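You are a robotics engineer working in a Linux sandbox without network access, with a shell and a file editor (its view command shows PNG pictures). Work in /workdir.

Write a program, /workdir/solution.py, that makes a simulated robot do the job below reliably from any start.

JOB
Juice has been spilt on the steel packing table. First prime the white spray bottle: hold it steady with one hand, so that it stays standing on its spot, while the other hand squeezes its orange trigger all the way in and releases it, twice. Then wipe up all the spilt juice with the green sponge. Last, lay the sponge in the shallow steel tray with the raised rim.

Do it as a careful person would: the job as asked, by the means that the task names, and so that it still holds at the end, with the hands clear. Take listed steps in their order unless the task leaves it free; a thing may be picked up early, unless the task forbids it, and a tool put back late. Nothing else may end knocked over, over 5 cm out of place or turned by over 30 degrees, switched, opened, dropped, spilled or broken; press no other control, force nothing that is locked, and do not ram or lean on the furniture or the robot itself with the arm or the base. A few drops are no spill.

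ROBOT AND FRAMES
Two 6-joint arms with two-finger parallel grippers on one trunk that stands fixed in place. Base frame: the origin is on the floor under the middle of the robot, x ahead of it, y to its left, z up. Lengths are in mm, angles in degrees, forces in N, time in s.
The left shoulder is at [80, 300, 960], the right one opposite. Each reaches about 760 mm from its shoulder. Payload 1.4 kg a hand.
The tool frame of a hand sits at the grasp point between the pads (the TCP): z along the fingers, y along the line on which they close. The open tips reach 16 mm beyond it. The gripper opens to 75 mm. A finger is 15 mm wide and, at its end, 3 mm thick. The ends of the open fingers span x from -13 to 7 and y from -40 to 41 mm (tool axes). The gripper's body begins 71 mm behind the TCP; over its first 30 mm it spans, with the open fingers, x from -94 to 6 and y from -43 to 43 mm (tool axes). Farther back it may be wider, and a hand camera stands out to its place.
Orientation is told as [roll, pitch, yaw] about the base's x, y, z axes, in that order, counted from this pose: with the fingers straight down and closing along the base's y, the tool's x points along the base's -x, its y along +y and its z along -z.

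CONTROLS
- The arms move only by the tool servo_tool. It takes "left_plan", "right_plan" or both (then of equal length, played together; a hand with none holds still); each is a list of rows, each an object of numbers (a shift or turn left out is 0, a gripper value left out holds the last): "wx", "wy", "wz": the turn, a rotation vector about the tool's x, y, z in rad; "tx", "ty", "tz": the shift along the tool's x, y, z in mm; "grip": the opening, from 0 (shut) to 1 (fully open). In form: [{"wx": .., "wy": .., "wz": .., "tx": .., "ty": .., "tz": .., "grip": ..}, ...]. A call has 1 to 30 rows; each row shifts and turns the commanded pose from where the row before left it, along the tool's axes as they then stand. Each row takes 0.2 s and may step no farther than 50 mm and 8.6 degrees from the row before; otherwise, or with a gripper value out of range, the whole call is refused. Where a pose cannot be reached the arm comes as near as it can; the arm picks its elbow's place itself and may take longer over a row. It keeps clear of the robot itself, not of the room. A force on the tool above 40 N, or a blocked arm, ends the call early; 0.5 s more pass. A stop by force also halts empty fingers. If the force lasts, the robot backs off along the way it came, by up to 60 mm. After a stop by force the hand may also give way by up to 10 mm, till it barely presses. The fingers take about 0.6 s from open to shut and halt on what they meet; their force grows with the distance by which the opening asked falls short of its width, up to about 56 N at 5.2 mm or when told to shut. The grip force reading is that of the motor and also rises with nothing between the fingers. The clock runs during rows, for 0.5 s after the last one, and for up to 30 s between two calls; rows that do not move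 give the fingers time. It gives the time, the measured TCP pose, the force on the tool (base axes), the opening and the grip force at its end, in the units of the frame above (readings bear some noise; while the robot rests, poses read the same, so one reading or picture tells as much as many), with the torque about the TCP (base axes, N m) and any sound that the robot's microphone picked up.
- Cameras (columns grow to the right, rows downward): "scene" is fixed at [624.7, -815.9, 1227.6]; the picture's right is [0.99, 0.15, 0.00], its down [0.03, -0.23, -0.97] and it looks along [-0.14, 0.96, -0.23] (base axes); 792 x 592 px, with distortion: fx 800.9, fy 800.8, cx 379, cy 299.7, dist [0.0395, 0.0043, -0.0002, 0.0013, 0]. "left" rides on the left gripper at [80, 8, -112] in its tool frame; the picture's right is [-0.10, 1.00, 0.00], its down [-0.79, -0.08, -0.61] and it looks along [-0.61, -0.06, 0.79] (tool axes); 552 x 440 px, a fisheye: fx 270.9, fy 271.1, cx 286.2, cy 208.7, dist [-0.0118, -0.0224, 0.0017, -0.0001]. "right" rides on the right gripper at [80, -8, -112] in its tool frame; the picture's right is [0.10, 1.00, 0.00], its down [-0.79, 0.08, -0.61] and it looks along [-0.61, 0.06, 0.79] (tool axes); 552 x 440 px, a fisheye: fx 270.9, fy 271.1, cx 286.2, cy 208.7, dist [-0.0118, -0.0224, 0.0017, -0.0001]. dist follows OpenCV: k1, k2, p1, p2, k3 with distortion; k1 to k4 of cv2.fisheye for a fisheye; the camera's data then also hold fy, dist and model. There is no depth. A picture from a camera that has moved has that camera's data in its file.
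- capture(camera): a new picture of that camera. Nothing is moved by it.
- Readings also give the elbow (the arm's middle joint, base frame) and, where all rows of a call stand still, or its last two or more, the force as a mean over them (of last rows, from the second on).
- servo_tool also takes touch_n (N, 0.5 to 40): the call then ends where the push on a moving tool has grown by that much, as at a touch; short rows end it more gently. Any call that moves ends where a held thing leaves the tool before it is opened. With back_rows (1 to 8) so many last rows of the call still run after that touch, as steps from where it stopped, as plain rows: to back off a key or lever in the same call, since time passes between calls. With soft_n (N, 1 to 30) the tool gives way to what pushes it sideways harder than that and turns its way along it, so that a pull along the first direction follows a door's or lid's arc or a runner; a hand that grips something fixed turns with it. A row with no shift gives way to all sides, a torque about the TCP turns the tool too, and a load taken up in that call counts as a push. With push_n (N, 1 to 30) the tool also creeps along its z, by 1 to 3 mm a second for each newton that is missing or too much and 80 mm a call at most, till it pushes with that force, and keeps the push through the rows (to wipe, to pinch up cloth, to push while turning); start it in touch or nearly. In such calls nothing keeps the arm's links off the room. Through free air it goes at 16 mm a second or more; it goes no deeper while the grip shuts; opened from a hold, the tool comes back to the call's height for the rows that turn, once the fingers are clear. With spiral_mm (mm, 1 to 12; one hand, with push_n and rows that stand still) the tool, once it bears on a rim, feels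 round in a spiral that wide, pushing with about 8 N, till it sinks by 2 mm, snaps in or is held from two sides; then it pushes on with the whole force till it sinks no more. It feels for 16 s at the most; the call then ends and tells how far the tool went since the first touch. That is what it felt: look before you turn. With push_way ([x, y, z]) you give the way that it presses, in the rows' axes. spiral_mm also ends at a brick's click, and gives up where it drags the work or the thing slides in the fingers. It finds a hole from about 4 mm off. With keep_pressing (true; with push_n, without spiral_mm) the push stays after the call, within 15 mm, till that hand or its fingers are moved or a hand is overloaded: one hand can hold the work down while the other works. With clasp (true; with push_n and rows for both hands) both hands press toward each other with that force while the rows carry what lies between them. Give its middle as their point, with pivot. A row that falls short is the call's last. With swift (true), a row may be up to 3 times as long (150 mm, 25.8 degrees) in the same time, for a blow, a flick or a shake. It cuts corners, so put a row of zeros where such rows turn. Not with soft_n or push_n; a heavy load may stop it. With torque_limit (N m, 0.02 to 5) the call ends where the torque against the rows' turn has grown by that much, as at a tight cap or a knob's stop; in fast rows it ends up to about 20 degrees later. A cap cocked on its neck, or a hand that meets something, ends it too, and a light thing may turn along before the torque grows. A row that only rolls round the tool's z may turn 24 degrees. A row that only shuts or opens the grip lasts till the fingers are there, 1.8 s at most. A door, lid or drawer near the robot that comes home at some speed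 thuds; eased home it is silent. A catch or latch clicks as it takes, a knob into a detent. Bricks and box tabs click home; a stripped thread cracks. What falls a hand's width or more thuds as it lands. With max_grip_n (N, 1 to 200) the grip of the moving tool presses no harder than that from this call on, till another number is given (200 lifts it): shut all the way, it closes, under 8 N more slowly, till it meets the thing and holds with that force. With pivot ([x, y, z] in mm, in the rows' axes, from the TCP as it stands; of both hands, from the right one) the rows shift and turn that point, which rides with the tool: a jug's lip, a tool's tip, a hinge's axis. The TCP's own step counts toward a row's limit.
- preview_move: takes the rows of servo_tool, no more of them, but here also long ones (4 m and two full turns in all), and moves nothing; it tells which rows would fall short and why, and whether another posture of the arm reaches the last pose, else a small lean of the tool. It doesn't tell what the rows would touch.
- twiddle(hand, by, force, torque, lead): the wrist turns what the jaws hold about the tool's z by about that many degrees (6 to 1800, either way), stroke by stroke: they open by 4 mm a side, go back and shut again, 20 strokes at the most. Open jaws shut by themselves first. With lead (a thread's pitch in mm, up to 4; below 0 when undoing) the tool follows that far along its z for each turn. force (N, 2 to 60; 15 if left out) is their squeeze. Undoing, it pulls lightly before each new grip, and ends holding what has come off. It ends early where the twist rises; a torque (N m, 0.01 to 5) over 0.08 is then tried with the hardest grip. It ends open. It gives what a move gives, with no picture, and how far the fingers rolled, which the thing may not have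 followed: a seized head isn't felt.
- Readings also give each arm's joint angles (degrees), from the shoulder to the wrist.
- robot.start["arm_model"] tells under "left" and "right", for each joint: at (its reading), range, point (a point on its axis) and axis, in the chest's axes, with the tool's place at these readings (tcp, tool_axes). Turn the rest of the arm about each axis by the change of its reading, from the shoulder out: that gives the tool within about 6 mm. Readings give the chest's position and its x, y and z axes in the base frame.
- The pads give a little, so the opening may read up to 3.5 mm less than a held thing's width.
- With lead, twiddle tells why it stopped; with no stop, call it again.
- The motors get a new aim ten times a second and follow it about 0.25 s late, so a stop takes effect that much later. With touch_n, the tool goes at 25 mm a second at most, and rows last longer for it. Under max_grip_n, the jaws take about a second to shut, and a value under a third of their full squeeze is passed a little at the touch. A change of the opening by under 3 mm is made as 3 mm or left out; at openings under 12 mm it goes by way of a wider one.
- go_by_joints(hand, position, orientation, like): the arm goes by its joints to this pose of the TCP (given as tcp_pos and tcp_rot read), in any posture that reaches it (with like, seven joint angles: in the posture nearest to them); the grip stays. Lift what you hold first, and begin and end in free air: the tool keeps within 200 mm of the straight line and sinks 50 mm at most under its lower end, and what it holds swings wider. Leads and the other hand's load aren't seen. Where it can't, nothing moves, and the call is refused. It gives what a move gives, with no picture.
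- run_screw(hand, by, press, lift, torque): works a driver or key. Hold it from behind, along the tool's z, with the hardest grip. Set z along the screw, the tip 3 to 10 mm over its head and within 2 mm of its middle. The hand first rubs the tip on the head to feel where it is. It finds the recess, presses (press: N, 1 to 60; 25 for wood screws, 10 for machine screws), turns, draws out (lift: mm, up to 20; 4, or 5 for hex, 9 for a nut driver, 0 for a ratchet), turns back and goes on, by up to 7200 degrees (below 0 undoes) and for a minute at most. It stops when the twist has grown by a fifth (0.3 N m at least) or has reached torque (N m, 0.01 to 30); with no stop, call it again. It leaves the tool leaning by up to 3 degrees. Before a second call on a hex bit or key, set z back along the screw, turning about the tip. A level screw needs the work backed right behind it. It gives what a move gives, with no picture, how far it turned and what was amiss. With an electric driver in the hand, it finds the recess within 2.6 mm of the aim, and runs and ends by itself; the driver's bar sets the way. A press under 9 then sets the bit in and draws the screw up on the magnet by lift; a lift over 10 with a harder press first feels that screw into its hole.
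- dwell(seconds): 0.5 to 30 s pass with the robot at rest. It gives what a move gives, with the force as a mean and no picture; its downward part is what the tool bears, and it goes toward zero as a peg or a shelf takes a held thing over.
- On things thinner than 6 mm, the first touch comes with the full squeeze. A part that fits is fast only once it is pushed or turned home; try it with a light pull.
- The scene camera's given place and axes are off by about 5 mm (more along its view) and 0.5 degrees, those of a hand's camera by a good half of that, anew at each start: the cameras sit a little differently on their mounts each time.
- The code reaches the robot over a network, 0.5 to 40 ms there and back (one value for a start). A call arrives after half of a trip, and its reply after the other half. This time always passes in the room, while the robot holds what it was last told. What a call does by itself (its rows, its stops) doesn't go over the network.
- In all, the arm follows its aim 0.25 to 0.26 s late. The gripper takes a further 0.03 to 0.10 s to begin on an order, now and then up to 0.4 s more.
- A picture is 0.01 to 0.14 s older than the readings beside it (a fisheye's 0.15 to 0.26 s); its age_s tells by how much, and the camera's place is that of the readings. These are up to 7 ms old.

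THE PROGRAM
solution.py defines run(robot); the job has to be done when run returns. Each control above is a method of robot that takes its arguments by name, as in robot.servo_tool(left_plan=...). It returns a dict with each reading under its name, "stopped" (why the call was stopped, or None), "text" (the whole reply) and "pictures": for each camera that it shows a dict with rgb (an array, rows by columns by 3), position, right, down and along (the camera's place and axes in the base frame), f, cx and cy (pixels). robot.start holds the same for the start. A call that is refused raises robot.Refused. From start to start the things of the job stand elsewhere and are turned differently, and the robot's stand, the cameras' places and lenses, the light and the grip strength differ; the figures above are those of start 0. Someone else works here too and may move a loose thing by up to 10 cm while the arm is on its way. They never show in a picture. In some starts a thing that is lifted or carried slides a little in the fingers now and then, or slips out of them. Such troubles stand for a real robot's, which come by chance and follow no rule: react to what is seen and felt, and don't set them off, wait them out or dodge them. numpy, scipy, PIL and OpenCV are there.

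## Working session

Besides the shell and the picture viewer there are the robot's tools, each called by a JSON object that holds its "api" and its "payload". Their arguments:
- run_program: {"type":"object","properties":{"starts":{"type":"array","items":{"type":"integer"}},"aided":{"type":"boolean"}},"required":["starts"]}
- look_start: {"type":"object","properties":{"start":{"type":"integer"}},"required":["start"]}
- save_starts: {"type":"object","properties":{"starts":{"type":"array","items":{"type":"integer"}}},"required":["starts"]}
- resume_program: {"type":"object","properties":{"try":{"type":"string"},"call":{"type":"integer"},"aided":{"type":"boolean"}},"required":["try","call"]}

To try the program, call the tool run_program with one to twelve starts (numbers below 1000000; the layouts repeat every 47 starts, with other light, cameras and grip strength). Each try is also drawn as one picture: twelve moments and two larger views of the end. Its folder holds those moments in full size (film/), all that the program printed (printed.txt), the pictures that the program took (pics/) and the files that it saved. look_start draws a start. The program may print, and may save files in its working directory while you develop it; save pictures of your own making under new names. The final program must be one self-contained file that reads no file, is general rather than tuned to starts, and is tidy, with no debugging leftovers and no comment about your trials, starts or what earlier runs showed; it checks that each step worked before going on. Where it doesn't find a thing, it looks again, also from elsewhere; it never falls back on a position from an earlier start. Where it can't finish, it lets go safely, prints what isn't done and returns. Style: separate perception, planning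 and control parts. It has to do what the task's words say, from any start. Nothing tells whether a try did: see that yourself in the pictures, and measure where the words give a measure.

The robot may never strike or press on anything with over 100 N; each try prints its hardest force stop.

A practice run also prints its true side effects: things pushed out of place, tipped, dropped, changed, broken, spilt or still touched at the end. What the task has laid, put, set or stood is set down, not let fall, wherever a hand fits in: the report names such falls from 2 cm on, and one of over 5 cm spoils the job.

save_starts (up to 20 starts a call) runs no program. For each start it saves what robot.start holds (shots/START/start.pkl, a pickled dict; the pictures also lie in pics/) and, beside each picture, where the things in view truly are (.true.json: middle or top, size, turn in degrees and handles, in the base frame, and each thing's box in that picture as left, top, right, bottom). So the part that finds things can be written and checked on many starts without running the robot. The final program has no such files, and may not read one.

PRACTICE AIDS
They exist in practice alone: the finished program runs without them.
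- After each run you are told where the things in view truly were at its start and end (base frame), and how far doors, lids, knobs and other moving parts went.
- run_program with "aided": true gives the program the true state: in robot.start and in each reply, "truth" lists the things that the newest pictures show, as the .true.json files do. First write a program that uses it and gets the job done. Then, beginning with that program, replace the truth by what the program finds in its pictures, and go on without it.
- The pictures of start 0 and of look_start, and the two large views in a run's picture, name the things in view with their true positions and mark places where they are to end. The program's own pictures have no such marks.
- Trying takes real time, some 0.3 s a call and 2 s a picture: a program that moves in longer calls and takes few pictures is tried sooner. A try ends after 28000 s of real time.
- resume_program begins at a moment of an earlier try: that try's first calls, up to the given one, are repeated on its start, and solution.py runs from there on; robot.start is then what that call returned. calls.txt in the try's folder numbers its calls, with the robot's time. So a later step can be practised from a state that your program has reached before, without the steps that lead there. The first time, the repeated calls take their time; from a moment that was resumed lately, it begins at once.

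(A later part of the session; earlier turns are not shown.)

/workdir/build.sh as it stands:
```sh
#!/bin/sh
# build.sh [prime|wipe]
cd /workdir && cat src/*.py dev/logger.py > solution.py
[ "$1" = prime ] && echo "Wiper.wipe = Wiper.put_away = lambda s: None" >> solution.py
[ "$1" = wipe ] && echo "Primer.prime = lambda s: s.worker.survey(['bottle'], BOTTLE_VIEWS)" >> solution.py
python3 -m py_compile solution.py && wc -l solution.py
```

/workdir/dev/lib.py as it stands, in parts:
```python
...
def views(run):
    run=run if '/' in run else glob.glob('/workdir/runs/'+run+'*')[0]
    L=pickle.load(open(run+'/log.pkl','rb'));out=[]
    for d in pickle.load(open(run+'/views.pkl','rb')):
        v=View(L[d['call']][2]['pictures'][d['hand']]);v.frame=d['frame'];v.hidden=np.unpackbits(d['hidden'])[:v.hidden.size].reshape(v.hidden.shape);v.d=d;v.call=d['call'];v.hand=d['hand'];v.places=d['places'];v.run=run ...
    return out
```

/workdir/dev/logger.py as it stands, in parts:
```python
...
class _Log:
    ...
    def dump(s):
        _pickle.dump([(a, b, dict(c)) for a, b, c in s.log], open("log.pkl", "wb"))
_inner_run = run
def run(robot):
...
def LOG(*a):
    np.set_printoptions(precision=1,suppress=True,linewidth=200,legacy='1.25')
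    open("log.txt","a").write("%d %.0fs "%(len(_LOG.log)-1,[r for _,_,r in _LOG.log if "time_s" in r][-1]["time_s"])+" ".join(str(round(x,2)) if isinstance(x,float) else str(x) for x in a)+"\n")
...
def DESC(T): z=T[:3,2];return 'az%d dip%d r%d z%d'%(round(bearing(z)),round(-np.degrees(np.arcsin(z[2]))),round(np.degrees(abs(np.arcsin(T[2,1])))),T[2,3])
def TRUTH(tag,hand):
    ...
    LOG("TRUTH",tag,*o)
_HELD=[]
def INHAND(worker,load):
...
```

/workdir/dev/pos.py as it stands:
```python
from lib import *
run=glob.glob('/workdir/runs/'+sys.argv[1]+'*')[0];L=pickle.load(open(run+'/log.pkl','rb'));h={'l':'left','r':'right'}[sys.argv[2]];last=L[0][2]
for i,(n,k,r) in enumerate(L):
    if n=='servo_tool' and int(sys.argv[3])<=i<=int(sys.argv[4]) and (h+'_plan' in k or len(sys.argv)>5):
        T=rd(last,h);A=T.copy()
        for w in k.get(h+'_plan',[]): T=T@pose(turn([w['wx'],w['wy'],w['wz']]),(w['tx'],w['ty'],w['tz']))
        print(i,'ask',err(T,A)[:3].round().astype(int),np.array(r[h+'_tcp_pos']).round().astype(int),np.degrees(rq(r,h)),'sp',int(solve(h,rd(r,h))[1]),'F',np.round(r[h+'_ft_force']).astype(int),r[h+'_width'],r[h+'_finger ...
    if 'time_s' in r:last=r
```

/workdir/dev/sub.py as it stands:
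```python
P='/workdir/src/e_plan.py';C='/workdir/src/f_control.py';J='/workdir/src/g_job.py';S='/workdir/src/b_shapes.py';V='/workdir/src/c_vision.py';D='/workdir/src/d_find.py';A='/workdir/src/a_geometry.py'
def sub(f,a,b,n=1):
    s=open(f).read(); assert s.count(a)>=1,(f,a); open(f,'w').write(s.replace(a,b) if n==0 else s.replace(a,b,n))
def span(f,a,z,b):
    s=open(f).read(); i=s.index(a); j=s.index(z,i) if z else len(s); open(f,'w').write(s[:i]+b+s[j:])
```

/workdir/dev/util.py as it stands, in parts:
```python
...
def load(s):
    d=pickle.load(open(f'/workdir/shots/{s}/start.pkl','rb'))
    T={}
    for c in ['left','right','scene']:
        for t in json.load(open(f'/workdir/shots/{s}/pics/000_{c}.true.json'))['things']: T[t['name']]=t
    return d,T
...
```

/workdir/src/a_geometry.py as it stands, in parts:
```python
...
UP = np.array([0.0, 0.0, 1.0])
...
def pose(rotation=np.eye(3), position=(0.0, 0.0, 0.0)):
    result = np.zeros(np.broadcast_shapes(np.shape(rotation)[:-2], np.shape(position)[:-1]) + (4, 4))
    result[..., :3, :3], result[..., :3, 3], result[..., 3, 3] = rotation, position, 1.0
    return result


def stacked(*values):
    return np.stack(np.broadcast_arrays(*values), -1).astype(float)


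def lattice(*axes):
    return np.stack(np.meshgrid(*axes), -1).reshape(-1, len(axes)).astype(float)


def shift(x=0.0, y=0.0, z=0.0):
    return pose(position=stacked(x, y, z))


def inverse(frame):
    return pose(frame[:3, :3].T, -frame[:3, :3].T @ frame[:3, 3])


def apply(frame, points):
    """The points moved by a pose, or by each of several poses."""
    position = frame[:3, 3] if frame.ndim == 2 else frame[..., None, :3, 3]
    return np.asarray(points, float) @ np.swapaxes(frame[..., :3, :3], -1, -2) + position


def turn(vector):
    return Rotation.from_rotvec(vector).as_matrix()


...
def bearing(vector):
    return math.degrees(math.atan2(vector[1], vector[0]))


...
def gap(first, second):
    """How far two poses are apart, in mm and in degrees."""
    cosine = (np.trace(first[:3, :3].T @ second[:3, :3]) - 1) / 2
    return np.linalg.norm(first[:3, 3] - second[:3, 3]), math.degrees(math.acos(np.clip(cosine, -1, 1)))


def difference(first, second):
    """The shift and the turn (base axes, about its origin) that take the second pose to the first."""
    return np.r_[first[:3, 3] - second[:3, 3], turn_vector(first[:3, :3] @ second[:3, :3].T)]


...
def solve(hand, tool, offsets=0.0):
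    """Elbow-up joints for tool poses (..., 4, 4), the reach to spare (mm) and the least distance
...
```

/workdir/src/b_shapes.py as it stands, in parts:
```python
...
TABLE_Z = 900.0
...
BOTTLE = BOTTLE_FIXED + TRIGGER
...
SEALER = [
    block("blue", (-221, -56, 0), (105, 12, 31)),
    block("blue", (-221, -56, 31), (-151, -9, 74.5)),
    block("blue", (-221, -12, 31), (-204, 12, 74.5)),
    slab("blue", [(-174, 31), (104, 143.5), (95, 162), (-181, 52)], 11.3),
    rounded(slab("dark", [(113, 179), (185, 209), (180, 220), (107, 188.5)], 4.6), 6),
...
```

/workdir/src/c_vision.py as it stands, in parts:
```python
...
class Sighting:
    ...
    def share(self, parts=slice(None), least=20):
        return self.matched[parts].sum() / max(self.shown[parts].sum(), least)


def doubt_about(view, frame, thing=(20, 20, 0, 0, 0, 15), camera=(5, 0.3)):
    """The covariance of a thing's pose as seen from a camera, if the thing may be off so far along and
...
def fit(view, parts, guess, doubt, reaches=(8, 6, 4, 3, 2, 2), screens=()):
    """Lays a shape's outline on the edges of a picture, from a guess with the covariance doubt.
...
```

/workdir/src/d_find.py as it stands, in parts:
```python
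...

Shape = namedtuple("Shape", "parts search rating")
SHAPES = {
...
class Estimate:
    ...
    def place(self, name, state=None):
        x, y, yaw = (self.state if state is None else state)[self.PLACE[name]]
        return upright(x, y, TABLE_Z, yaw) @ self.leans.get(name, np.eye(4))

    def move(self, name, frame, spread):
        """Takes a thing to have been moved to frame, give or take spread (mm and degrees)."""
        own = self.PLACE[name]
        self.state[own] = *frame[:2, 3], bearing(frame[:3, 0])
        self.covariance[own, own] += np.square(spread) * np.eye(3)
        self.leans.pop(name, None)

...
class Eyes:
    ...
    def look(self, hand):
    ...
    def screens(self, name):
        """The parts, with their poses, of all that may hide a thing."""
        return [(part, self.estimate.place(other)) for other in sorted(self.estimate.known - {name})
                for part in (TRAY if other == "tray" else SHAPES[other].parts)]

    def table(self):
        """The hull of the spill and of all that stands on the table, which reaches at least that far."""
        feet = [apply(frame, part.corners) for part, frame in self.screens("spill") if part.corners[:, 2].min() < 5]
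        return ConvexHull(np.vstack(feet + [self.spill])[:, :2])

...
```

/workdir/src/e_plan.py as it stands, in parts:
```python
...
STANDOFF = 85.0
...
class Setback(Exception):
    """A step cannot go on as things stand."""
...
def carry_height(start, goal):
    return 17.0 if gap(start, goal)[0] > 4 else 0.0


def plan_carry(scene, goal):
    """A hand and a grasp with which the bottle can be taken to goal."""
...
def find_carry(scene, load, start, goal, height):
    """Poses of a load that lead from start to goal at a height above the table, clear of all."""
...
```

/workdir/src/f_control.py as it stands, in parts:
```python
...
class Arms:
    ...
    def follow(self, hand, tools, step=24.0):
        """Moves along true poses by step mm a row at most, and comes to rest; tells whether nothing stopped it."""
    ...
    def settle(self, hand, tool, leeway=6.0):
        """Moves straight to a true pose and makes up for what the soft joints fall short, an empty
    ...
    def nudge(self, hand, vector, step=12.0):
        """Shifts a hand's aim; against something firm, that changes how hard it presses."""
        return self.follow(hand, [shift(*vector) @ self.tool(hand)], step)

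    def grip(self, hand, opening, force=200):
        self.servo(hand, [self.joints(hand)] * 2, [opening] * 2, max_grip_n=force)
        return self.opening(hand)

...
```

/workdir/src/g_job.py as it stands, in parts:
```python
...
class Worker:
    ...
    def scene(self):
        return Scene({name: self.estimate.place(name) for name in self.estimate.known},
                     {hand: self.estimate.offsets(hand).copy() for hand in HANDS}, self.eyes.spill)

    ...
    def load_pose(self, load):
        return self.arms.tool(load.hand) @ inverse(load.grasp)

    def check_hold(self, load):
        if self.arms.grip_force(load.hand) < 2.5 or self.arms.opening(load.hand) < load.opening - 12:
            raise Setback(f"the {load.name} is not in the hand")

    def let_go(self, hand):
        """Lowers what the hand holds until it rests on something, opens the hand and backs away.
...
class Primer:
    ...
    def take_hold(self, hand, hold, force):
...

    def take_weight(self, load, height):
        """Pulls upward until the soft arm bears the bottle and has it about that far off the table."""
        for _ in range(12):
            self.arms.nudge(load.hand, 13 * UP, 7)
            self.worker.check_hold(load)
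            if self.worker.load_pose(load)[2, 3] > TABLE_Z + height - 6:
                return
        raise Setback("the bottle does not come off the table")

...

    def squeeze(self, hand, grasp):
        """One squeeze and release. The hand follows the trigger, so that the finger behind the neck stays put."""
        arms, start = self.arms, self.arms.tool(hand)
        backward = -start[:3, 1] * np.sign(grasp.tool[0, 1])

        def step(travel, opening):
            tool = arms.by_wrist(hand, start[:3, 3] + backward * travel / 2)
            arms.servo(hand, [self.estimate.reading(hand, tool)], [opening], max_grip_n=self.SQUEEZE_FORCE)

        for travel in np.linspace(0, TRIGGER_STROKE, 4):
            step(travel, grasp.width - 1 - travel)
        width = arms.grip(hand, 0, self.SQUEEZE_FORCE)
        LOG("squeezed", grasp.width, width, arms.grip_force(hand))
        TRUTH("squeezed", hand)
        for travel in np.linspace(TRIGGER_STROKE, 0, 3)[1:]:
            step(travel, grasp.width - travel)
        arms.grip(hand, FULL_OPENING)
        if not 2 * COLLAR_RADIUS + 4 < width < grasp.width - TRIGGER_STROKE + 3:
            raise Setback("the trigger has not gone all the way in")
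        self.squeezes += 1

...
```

```bash
cd /workdir/dev && export OMP_NUM_THREADS=1 OPENBLAS_NUM_THREADS=1; cat > t45.py <<'E'
from t40 import *
def inhand(v,E,screens):
    fits=[fit(v,BOTTLE,s,doubt_about(v,s,(10,10,6,3,3,5),(2,.3)),(14,10,7,5,3,2,2),screens) for s in shift(z=[0,-12,-24,-36])@E]
    return max(fits,key=lambda f:f.share(least=50))
if __name__=='__main__':
 for run in sorted(sum([glob.glob('/workdir/runs/'+a+'*') for a in sys.argv[1:]],[])):
    V={v.call:v for v in views(run)};last=0;o=''
    for d in pickle.load(open(run+'/held.pkl','rb')):
        v=V[d['call']];E=d['expected'];t=d['truth']
        if d['call']>last+20: o+='\n'+run[-3:]+' z%d:'%d['grasp'][2,3]
        last=d['call']
        f=inhand(v,E,[(p,v.places['sealer']) for p in SEALER])
        slide=(apply(f.frame,(0,0,150))-apply(E,(0,0,150)))[2]
        ts=(t['centre'][2]-apply(E,(2,0,135))[2]) if t else np.nan
        o+=' [h%.0f t%.0f s%.0f %.0f%% F%.0f a%s]'%(E[2,3]-900,ts,slide,100*f.share(least=50),d['F'][2],int(t.get('tilt',0)) if t else '')
    print(o)
E
python3 t45.py 027
```

```text
308 z186: [h12 t-8 s-0 82% F-12 a1] [h16 t-8 s-0 85% F-5 a1] [h14 t-6 s0 88% F-7 a1] [h16 t-5 s-0 89% F-13 a1] [h17 t-2 s0 88% F-10 a1] [h18 t-2 s-1 92% F-10 a3]
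308 z187: [h15 t-9 s0 87% F-9 a0] [h15 t-5 s0 90% F-10 a0] [h18 t-4 s1 89% F-5 a1] [h14 t-4 s0 83% F-8 a0] [h17 t-5 s0 88% F-10 a1] [h18 t-4 s0 84% F-8 a1]

312 z183: [h13 t-9 s-1 90% F-10 a2] [h18 t-9 s-1 94% F-8 a3] [h18 t-5 s-0 91% F-10 a3] [h19 t-5 s-0 93% F-8 a3] [h20 t-4 s-1 88% F-8 a3]
312 z184: [h9 t-8 s1 92% F-4 a1] [h20 t-5 s1 83% F-8 a1] [h18 t-3 s1 84% F-6 a1] [h17 t-5 s1 87% F-6 a0] [h15 t-3 s1 84% F-4 a1]

323 z186: [h18 t-6 s-0 57% F-7 a5] [h18 t-6 s-9 48% F-8 a5] [h18 t-6 s-2 50% F-9 a5] [h18 t-6 s-10 49% F-7 a5] [h18 t-6 s-2 50% F-7 a6] [h19 t-6 s-1 52% F-8 a6] [h20 t-6 s-0 51% F-8 a6] [h20 t-5 s-2 59% F-8 a6] [h21 t-5 s-2 61% F-8 a6] [h20 t-6 s-3 62% F-8 a6] [h22 t-4 s-2 64% F-7 a6]
323 z185: [h15 t-5 s-3 64% F-5 a6] [h14 t-4 s-2 67% F-8 a7] [h19 t-5 s-3 56% F-7 a7] [h19 t-5 s-3 56% F-9 a7] [h20 t-6 s-3 82% F-8 a0] [h22 t-7 s-3 85% F-8 a0] [h20 t-6 s-3 84% F-8 a1] [h21 t-6 s-3 83% F-8 a1] [h20 t-6 s-3 84% F-8 a1] [h21 t-6 s-3 87% F-7 a1]

324 z253: [h15 t-6 s2 51% F-8 a3] [h17 t-4 s0 50% F-11 a4] [h20 t-6 s-8 33% F-4 a4] [h21 t-5 s1 67% F-6 a4] [h23 t-5 s1 76% F-6 a4] [h21 t-3 s1 70% F-4 a4] [h22 t-5 s1 66% F-6 a4] [h22 t-3 s1 65% F-6 a5] [h24 t-4 s1 64% F-6 a4] [h20 t-2 s1 76% F-10 a4] [h16 t-1 s2 82% F-7 a4] [h18 t-2 s2 84% F-7 a4] [h19 t-1 s2 83% F-7 a4] [h17 t-1 s2 79% F-9 a4] [h17 t-1 s2 71% F-11 a5] [h20 t-2 s1 81% F-5 a5]
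324 z250: [h13 t-5 s-0 77% F-7 a1] [h19 t-5 s-0 79% F-6 a0] [h22 t-3 s0 80% F-9 a1] [h20 t-5 s-0 76% F-10 a1] [h21 t-4 s-1 85% F-9 a0] [h24 t-11 s-4 83% F-8 a1] [h19 t-9 s-4 82% F-11 a1] [h18 t-9 s-5 85% F-10 a1] [h16 t-9 s-5 87% F-10 a1] [h17 t-9 s-4 78% F-10 a2] [h14 t-13 s-4 69% F-6 a2] [h17 t-11 s-5 79% F-10 a1] [h22 t-21 s-12 86% F-8 a2]

330 z250: [h14 t-5 s1 56% F-12 a7] [h17 t-6 s-0 72% F-8 a7] [h15 t-5 s-0 74% F-5 a7] [h20 t-6 s0 68% F-5 a8] [h21 t-5 s0 66% F-6 a8] [h22 t-2 s1 62% F-11 a8] [h26 t-2 s-8 66% F-7 a9] [h24 t-1 s-2 65% F-9 a8] [h22 t-3 s-5 53% F-6 a8] [h21 t-1 s-1 85% F-8 a9]
330 z185: [h14 t-7 s-2 83% F-10 a1] [h16 t-6 s-2 83% F-7 a1] [h15 t-7 s-2 83% F-10 a0] [h19 t-6 s-2 88% F-6 a0] [h15 t-7 s-2 87% F-11 a1]
330 z251: [h17 t-3 s0 85% F-9 a1] [h21 t-2 s0 85% F-10 a1] [h19 t-2 s-1 79% F-8 a1] [h17 t-2 s-0 83% F-9 a1] [h18 t-6 s0 86% F-9 a0] [h20 t-4 s0 87% F-10 a1] [h19 t-6 s1 87% F-8 a0] [h17 t-4 s0 87% F-10 a0] [h16 t-5 s0 82% F-12 a0] [h14 t-6 s0 81% F-10 a1] [h13 t-7 s0 76% F-4 a0] [h8 t-7 s0 70% F-7 a1]
```

```bash
cd /workdir/dev && export OMP_NUM_THREADS=1 OPENBLAS_NUM_THREADS=1; grep -v "track sealer" ../runs/027_start330/log.txt | sed -n 5,42p | cut -c1-150; python3 pos.py 027_start330 l 28 48
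```

```text
10 21s find bottle [0.7, 0.55]
10 21s plan 2.74 right az0 dip0 r0 z135 | az-90 dip-8 r0 z201
10 21s carry left az-5 dip-16 r0 z252 [-140.   -48.    29.8]
13 39s track bottle 0.7 66 [ 3.7  2.   1.7 -0.   0.  -1.4]
15 40s track bottle 0.77 57 [-0.4  1.1 -0.8 -0.   0.  -0.9]
17 42s track bottle 0.7 63 [-1.4  0.   1.4 -0.   0.   0.2]
19 44s track bottle 0.71 94 [-2.3  0.1  1.1  0.  -0.   1.4]
22 47s track bottle 0.7 88 [-0.6  0.2  1.7  0.  -0.  -2.7]
25 50s track bottle 0.71 117 [-2.4  1.  -0.9  0.1 -0.  -2.9]
33 56s track bottle 0.79 124 [-0.2 -0.4  0.4  0.1 -0.1 -1.6]
41 64s track bottle 0.81 125 [ 0.1 -0.4  0.9  0.1 -0.   0.2]
43 67s hold 24.8 24.0 29.9
44 67s track bottle 0.77 124 [ 0.2  0.1 -0.3  0.1 -0.1 -4.1]
54 80s servo stop left stopped in row 3 (left hand): the held thing left the tool; the commanded pose is now the measured one []
54 80s SETBACK priming the bottle the bottle is not in the hand
56 84s TRUTH lowered bottle [ 788.  224. 1035.] yaw -178.0 tilt 0 foot 900.0 trig -0.0
63 95s find bottle [0.66, 0.63]
63 95s plan 2.64 right az0 dip0 r0 z135 | az-97 dip-16 r0 z202
63 95s carry left az0 dip-12 r0 z253 [-106.   -56.4   34.6]
66 107s track bottle 0.89 76 [ 2.4  3.8  0.7 -0.   0.  -0.4]
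68 109s track bottle 0.79 67 [ 1.2 -0.1 -0.1 -0.  -0.  -0.5]
70 110s track bottle 0.82 68 [ 1.6 -0.1 -0.2 -0.   0.  -0.4]
72 112s track bottle 0.77 105 [-2.4  0.4  0.2 -0.2 -0.   0.2]
76 116s track bottle 0.83 137 [-1.3 -1.   0.1 -0.1 -0.1 -0.1]
82 121s track bottle 0.8 146 [ 0.2 -0.4  1.4 -0.1 -0.1  0.4]
86 125s track bottle 0.81 141 [ 0.1 -0.  -0.2 -0.2 -0.   0.4]
92 130s track bottle 0.83 143 [ 0.3 -0.3  1.1 -0.1 -0.   0.2]
101 140s hold 24.8 24.0 30.5
102 140s track bottle 0.79 89 [-0.1 -0.6 -0.  -0.1 -0.   2.3]
141 180s TRUTH lowered bottle [ 693.  185. 1040.] yaw -143.0 tilt 8 foot 898.0 trig -0.0
145 185s TRUTH released [ 711.  203. 1035.] yaw -141.0 tilt 0 foot 900.0 trig -0.0
149 192s find bottle [0.91, 0.66]
149 192s plan 2.68 right az0 dip0 r0 z135 | az-97 dip-16 r0 z202
149 192s carry left az-60 dip-12 r0 z185 [-31.  -36.9  -2.4]
152 207s track bottle 0.91 181 [ 2.1 -2.1 -1.1 -0.   0.  -0.1]
154 208s track bottle 0.87 194 [-1.9  0.5 -0.2 -0.1  0.  -0.1]
156 210s track bottle 0.9 224 [-3.2  0.1 -0.6 -0.1 -0.  -0.8]
158 212s track bottle 0.86 254 [-2.4  0.4  0.5  0.1 -0.4 -0.8]
28 ask [ 0  3 -1] [ 783  216 1148] [  9.5  54.8  45.5 -25.6 102.1  -2.7] sp 19 F [-4  1 -1] 75.0 0.1 
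29 ask [ 0 -2  5] [ 783  215 1152] [  9.5  54.8  45.2 -26.2 101.7  -2.5] sp 19 F [-3  1 -1] 75.0 0.1 
30 ask [ 0  2 -6] [ 783  216 1147] [  9.5  55.   45.  -25.1 101.9  -2.5] sp 19 F [-4  0  0] 75.0 0.1 
31 ask [0 0 5] [ 783  216 1151] [  9.5  55.   44.8 -25.7 102.   -2.5] sp 18 F [-10   2  -2] 75.0 0.0 
32 ask [ 0 -1 -5] [ 784  216 1148] [  9.5  55.1  44.6 -24.7 101.9  -2.4] sp 18 F [-15   2  -2] 75.0 0.1 
34 ask [ 0 -1  5] [ 784  215 1153] [  9.4  55.2  44.2 -25.3 101.5  -2.4] sp 18 F [-4  1  1] 75.0 0.1 
35 ask [ 1  0 -6] [ 784  215 1150] [  9.5  55.1  44.3 -24.8 101.5  -2.4] sp 18 F [1 0 2] 75.0 0.0 
36 ask [ 0  2 -1] [ 784  216 1145] [  9.4  55.2  44.5 -24.1 101.7  -2.4] sp 18 F [-5  2 -1] 75.0 0.1 
37 ask [-1 -2  7] [ 784  215 1151] [  9.4  55.1  44.6 -25.5 101.3  -2.4] sp 18 F [ 5 -1  2] 75.0 0.0 
38 ask [11  1 -1] [ 792  214 1151] [  9.3  59.3  36.1 -20.5 101.1  -2.5] sp 9 F [-9  1 -2] 75.0 0.1 
39 ask [-1  2  4] [ 793  217 1152] [  9.2  59.8  35.4 -20.9 101.7  -2.6] sp 9 F [-16   2  -3] 75.0 0.1 
40 ask [ 0 -3  0] [ 793  215 1153] [  9.3  59.8  35.3 -20.9 101.2  -2.6] sp 9 F [-5  1 -1] 75.0 0.0 
42 ask [0 0 0] [ 793  215 1153] [  9.3  59.8  35.3 -20.9 101.1  -2.7] sp 9 F [-8  1 -3] 37.0 0.0 
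43 ask [0 0 0] [ 793  216 1153] [  9.2  59.8  35.4 -21.  101.1  -2.9] sp 9 F [1 0 2] 24.0 29.9 
45 ask [ 0  0 10] [ 795  216 1154] [  9.2  61.9  29.4 -15.5 101.2  -2.9] sp 5 F [-8  1 -3] 24.0 29.6 
46 ask [-2  0 12] [ 796  214 1155] [  9.3  63.1  25.9 -12.1 101.2  -2.6] sp 2 F [-4  0 -5] 24.0 29.2 
47 ask [-4  1 11] [ 795  215 1156] [  9.2  62.8  25.8 -11.3 101.1  -2.5] sp 3 F [ 4 -1 -3] 24.0 29.3 
48 ask [-5  1 11] [ 793  215 1156] [  9.2  62.2  25.9  -9.7 101.1  -2.3] sp 3 F [ 6  0 -4] 24.0 28.9 
```

```bash
cd /workdir/dev && export OMP_NUM_THREADS=1 OPENBLAS_NUM_THREADS=1; python3 pos.py 027_start330 l 49 58; echo; python3 pos.py 027_start330 l 136 146; echo; grep -n "hold\|carry\|TRUTH" ../runs/027_start324/log.txt | head -8; python3 pos.py 027_start324 l 34 56
```

```text
49 ask [-5  1 11] [ 789  216 1156] [  9.2  61.3  25.2  -5.7 101.   -2. ] sp 2 F [-5  0 -7] 24.0 29.1 
50 ask [-4  1 11] [ 786  216 1158] [  9.2  59.7  27.1  -5.3 101.   -2. ] sp 3 F [18 -3 -2] 24.0 29.0 
51 ask [-4  1 11] [ 782  216 1158] [  9.2  58.9  26.9  -2.7 100.9  -1.9] sp 3 F [ 4 -1 -5] 24.0 28.5 
52 ask [-4  1 11] [ 779  216 1160] [  9.2  57.9  27.2  -0.6 100.9  -1.9] sp 3 F [ 7 -1 -6] 24.0 28.5 
53 ask [-4  1 11] [ 774  218 1162] [  9.2  57.1  26.8   2.  100.9  -1.9] sp 3 F [ 2  0 -8] 24.0 28.8 
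54 ask [-4  1 11] [ 748  223 1254] [  9.1  50.2  28.7  -4.1 101.   -2.5] sp 4 F [-5  0 -2] 0.0 3.8 STOP
55 ask [   2    2 -106] [ 748  224 1165] [  9.   43.3  64.3 -35.2 100.9  -2.4] sp 49 F [-2  0  0] 0.0 3.9 
57 ask [0 0 0] [ 749  224 1163] [  9.   43.3  64.3 -34.8 100.9  -2.4] sp 49 F [ 4 -1  2] 34.0 0.1 
58 ask [0 0 0] [ 749  224 1156] [  9.   43.3  64.9 -34.2 100.9  -2.4] sp 50 F [0 0 1] 75.0 0.0 

137 ask [  1 -13 -12] [ 680  172 1186] [ 25.5  48.   51.6 -36.8 149.3 -21.7] sp 28 F [-8  6 -9] 24.0 30.1 
138 ask [  4  -5 -19] [ 684  169 1173] [ 25.5  48.9  51.5 -35.7 149.3 -21.7] sp 27 F [-4  4 -8] 24.0 29.5 
140 ask [ -2   9 -95] [ 684  173 1154] [ 25.4  49.2  55.2 -39.8 149.8 -23.2] sp 33 F [ 0 -1  3] 24.0 29.5 
142 ask [0 0 0] [ 684  173 1155] [ 25.4  49.2  55.2 -39.8 149.9 -23.3] sp 33 F [-2  0  0] 34.0 0.0 
143 ask [0 0 0] [ 684  173 1155] [ 25.4  49.2  55.1 -39.8 149.9 -23.3] sp 33 F [-2  1  0] 75.0 0.1 
144 ask [-70 -56  -5] [ 621  116 1132] [ 33.9  43.   74.1 -61.  155.5 -30.4] sp 69 F [ 6 -4  0] 75.0 0.1 
146 ask [-262  107   17] [ 356  222 1156] [ 18.  -34.5 113.3  32.5  96.7   2.5] sp 182 F [ 1 -1  1] 75.0 0.0 

9:10 22s carry left az-5 dip-16 r0 z252 [-160.   -40.    29.8]
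18:40 65s hold 24.8 24.0 33.7
20:99 120s TRUTH lowered bottle [ 674.  160. 1037.] yaw -152.0 tilt 4 foot 899.0 trig -0.0
21:103 125s TRUTH released [ 680.  166. 1035.] yaw -152.0 tilt 0 foot 900.0 trig -0.0
34:145 175s hold 41.69 45.3 16.5
45:180 210s TRUTH squeezed [ 681.  165. 1035.] yaw -152.0 tilt 0 foot 900.0 trig 20.0
50:191 222s TRUTH squeezed [ 680.  167. 1035.] yaw -151.0 tilt 0 foot 900.0 trig 20.0
52:199 235s TRUTH lowered bottle [ 682.  171. 1036.] yaw -149.0 tilt 1 foot 899.0 trig -0.0
34 ask [12 -2  3] [ 783  179 1168] [ 11.6  57.4  38.8 -24.4  99.   -0.2] sp 12 F [-10   1  -3] 75.0 0.0 
35 ask [ 0  3 -1] [ 783  180 1168] [ 11.5  57.4  38.7 -24.2  99.2  -0.3] sp 12 F [-8  1 -1] 75.0 0.0 
37 ask [ 0  1 -1] [ 784  182 1167] [ 11.4  57.5  38.7 -24.1  99.6  -0.4] sp 12 F [-6  1 -2] 75.0 0.0 
38 ask [ 0 -3  2] [ 783  180 1167] [ 11.4  57.5  38.6 -24.   99.1  -0.4] sp 12 F [2 0 2] 75.0 0.1 
39 ask [0 0 0] [ 783  180 1167] [ 11.5  57.5  38.7 -24.1  99.1  -0.4] sp 12 F [-1  0  0] 36.9 0.2 
40 ask [0 0 0] [ 784  182 1167] [ 11.3  57.5  38.7 -24.3  99.1  -0.6] sp 12 F [ 9 -2  3] 24.0 33.7 
42 ask [ 0  0 11] [ 786  180 1168] [ 11.5  59.3  34.  -20.2  99.3  -0.5] sp 8 F [-16   3  -4] 24.0 34.0 
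43 ask [ 0  0 13] [ 788  182 1170] [ 11.3  60.7  29.3 -15.2  99.2  -0.3] sp 4 F [-9  3 -4] 24.0 33.6 
44 ask [-4  1 12] [ 787  183 1171] [ 11.2  61.   27.2 -12.4  99.2  -0.3] sp 3 F [-4  1 -3] 24.0 33.7 
45 ask [-4  1 11] [ 785  183 1172] [ 11.3  60.5  27.3 -11.2  99.2  -0.2] sp 3 F [ 9 -3 -1] 24.0 33.8 
46 ask [-5  1 11] [ 784  184 1172] [11.2 60.1 27.1 -9.7 99.1 -0.2] sp 3 F [ 2  0 -5] 24.0 33.8 
47 ask [-5  1 11] [ 781  185 1174] [11.1 59.3 26.6 -6.8 99.  -0.1] sp 3 F [ 3  0 -5] 24.0 33.7 
48 ask [-5  1 11] [ 777  186 1176] [11.1 58.9 25.1 -3.2 99.  -0.1] sp 2 F [ 4  0 -4] 24.0 33.6 
49 ask [-4  1 11] [ 774  187 1177] [11.  58.3 24.9 -1.2 99.  -0.1] sp 2 F [ 1  1 -6] 24.0 34.2 
50 ask [-4  1 11] [ 771  187 1178] [11.1 57.4 25.2  0.5 99.  -0.1] sp 2 F [ 6 -1 -6] 24.0 33.6 
51 ask [-4  1 11] [ 766  187 1179] [11.2 56.1 26.   2.3 99.  -0.1] sp 3 F [ 6 -1 -5] 24.0 33.8 
52 ask [11 -6  6] [ 777  180 1173] [ 11.6  56.3  34.  -12.8  99.3  -0.5] sp 8 F [-6  1 -8] 24.0 34.2 
53 ask [3 6 9] [ 786  182 1175] [ 11.3  59.8  31.6 -18.5  99.1  -0.9] sp 6 F [-6  0 -7] 24.0 34.0 
54 ask [-4  0 28] [ 785  182 1181] [ 11.3  59.6  31.1 -18.7  99.1  -0.7] sp 6 F [ 2 -1 -8] 24.0 34.2 
56 ask [-11  -5  -1] [ 775  180 1174] [ 12.5  55.1  41.  -23.9 102.8  -1.5] sp 14 F [15 -3 -5] 24.0 33.1 
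```

```bash
cd /workdir/dev && export OMP_NUM_THREADS=1 OPENBLAS_NUM_THREADS=1; python3 - <<'E'
from sub import *
sub(D,'''Shape = namedtuple(''','''def slide_in_hand(view, tool, grasp, screens):
    """How far the bottle has slid down in a hand at tool, in whose pinch it may also swing; 0 if that does not show."""
    expected = tool @ inverse(grasp)
    slide, swing = lattice((0, 12, 24, 36), np.radians([-8, -4, 0, 4, 8])).T
    starts = shift(z=-slide) @ tool @ pose(turn(stacked(0, swing, 0))) @ inverse(grasp)
    best = max((fit(view, BOTTLE, start, doubt_about(view, start, (10, 10, 6, 3, 3, 5)), (12, 8, 5, 3, 2, 2), screens)
                for start in starts), key=lambda sighting: sighting.share(least=50))
    return apply(expected - best.frame, 150 * UP)[2] * (best.share(least=50) > 0.65)


Shape = namedtuple(''')
E
cat > t45.py <<'E'
from t40 import *
import time
for run in sorted(sum([glob.glob('/workdir/runs/'+a+'*') for a in sys.argv[1:]],[])):
    V={v.call:v for v in views(run)};last=0;o=''
    try: H=pickle.load(open(run+'/held.pkl','rb'))
    except: continue
    for d in H:
        v=V[d['call']];E=d['expected'];t=d['truth'];g=d['grasp'];sc=[(p,v.places['sealer']) for p in SEALER]
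        if d['call']>last+20: o+='\n'+run[-3:]+' z%d:'%d['grasp'][2,3]
        last=d['call'];t0=time.time()
        ts=(t['centre'][2]-apply(E,(2,0,135))[2]) if t else np.nan
        o+=' [t%.0f %s]'%(-ts,' '.join('%.0f'%slide_in_hand(v,E@g,shift(z=-f)@g,sc) for f in (0,17,33)))
    print(o,(time.time()-t0)/3)
E
python3 t45.py 027
```

```text
308 z186: [t8 0 17 33] [t8 0 17 33] [t6 -0 17 33] [t5 0 17 33] [t2 -0 17 33] [t2 1 18 34]
308 z187: [t9 -0 17 33] [t5 -0 17 33] [t4 -1 16 33] [t4 -0 17 33] [t5 -0 17 33] [t4 -0 17 33] 1.5968636671702068

312 z183: [t9 1 18 34] [t9 1 18 34] [t5 0 17 33] [t5 0 17 33] [t4 1 18 34]
312 z184: [t8 -1 17 32] [t5 -1 16 32] [t3 -1 16 32] [t5 -1 16 32] [t3 -1 16 32] 1.5969496568044026

323 z186: [t6 -0 17 33] [t6 -0 16 33] [t6 -0 17 33] [t6 -0 17 33] [t6 0 17 33] [t6 -0 17 33] [t6 -0 17 32] [t5 -0 17 33] [t5 -0 17 33] [t6 -0 17 33] [t4 -1 17 33]
323 z185: [t5 1 18 34] [t4 1 17 33] [t5 1 17 34] [t5 0 17 33] [t6 3 20 36] [t7 3 19 36] [t6 3 20 36] [t6 3 20 36] [t6 3 20 37] [t6 3 20 36] 1.5927673975626628

324 z253: [t6 -0 0 0] [t4 -0 0 0] [t6 -0 0 0] [t5 -3 15 31] [t5 -2 15 31] [t3 -2 15 31] [t5 -0 0 32] [t3 -1 16 31] [t4 -2 15 31] [t2 -1 17 27] [t1 -2 15 31] [t2 -3 15 31] [t1 -2 15 31] [t1 -2 15 31] [t1 -3 15 31] [t2 -2 15 31]
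324 z250: [t5 0 17 33] [t5 -0 17 33] [t3 -0 17 33] [t5 -0 17 33] [t4 2 18 33] [t11 4 21 37] [t9 4 21 37] [t9 4 22 37] [t9 5 22 38] [t9 4 21 37] [t13 5 21 38] [t11 4 21 38] [t21 12 29 45] 1.463067849477132

330 z250: [t5 -0 17 33] [t6 -0 17 33] [t5 -0 17 33] [t6 -1 17 33] [t5 -1 17 33] [t2 -1 17 33] [t2 -0 18 35] [t1 -0 17 33] [t3 -0 16 33] [t1 0 17 33]
330 z185: [t7 2 19 35] [t6 2 19 35] [t7 2 19 35] [t6 2 19 35] [t7 2 19 35]
330 z251: [t3 -0 17 33] [t2 -1 17 33] [t2 4 17 33] [t2 0 17 33] [t6 -0 17 33] [t4 -0 17 33] [t6 -1 16 32] [t4 -0 17 32] [t5 -0 17 33] [t6 -0 16 32] [t7 -1 17 32] [t7 -1 16 32] 1.6317533651987712
```

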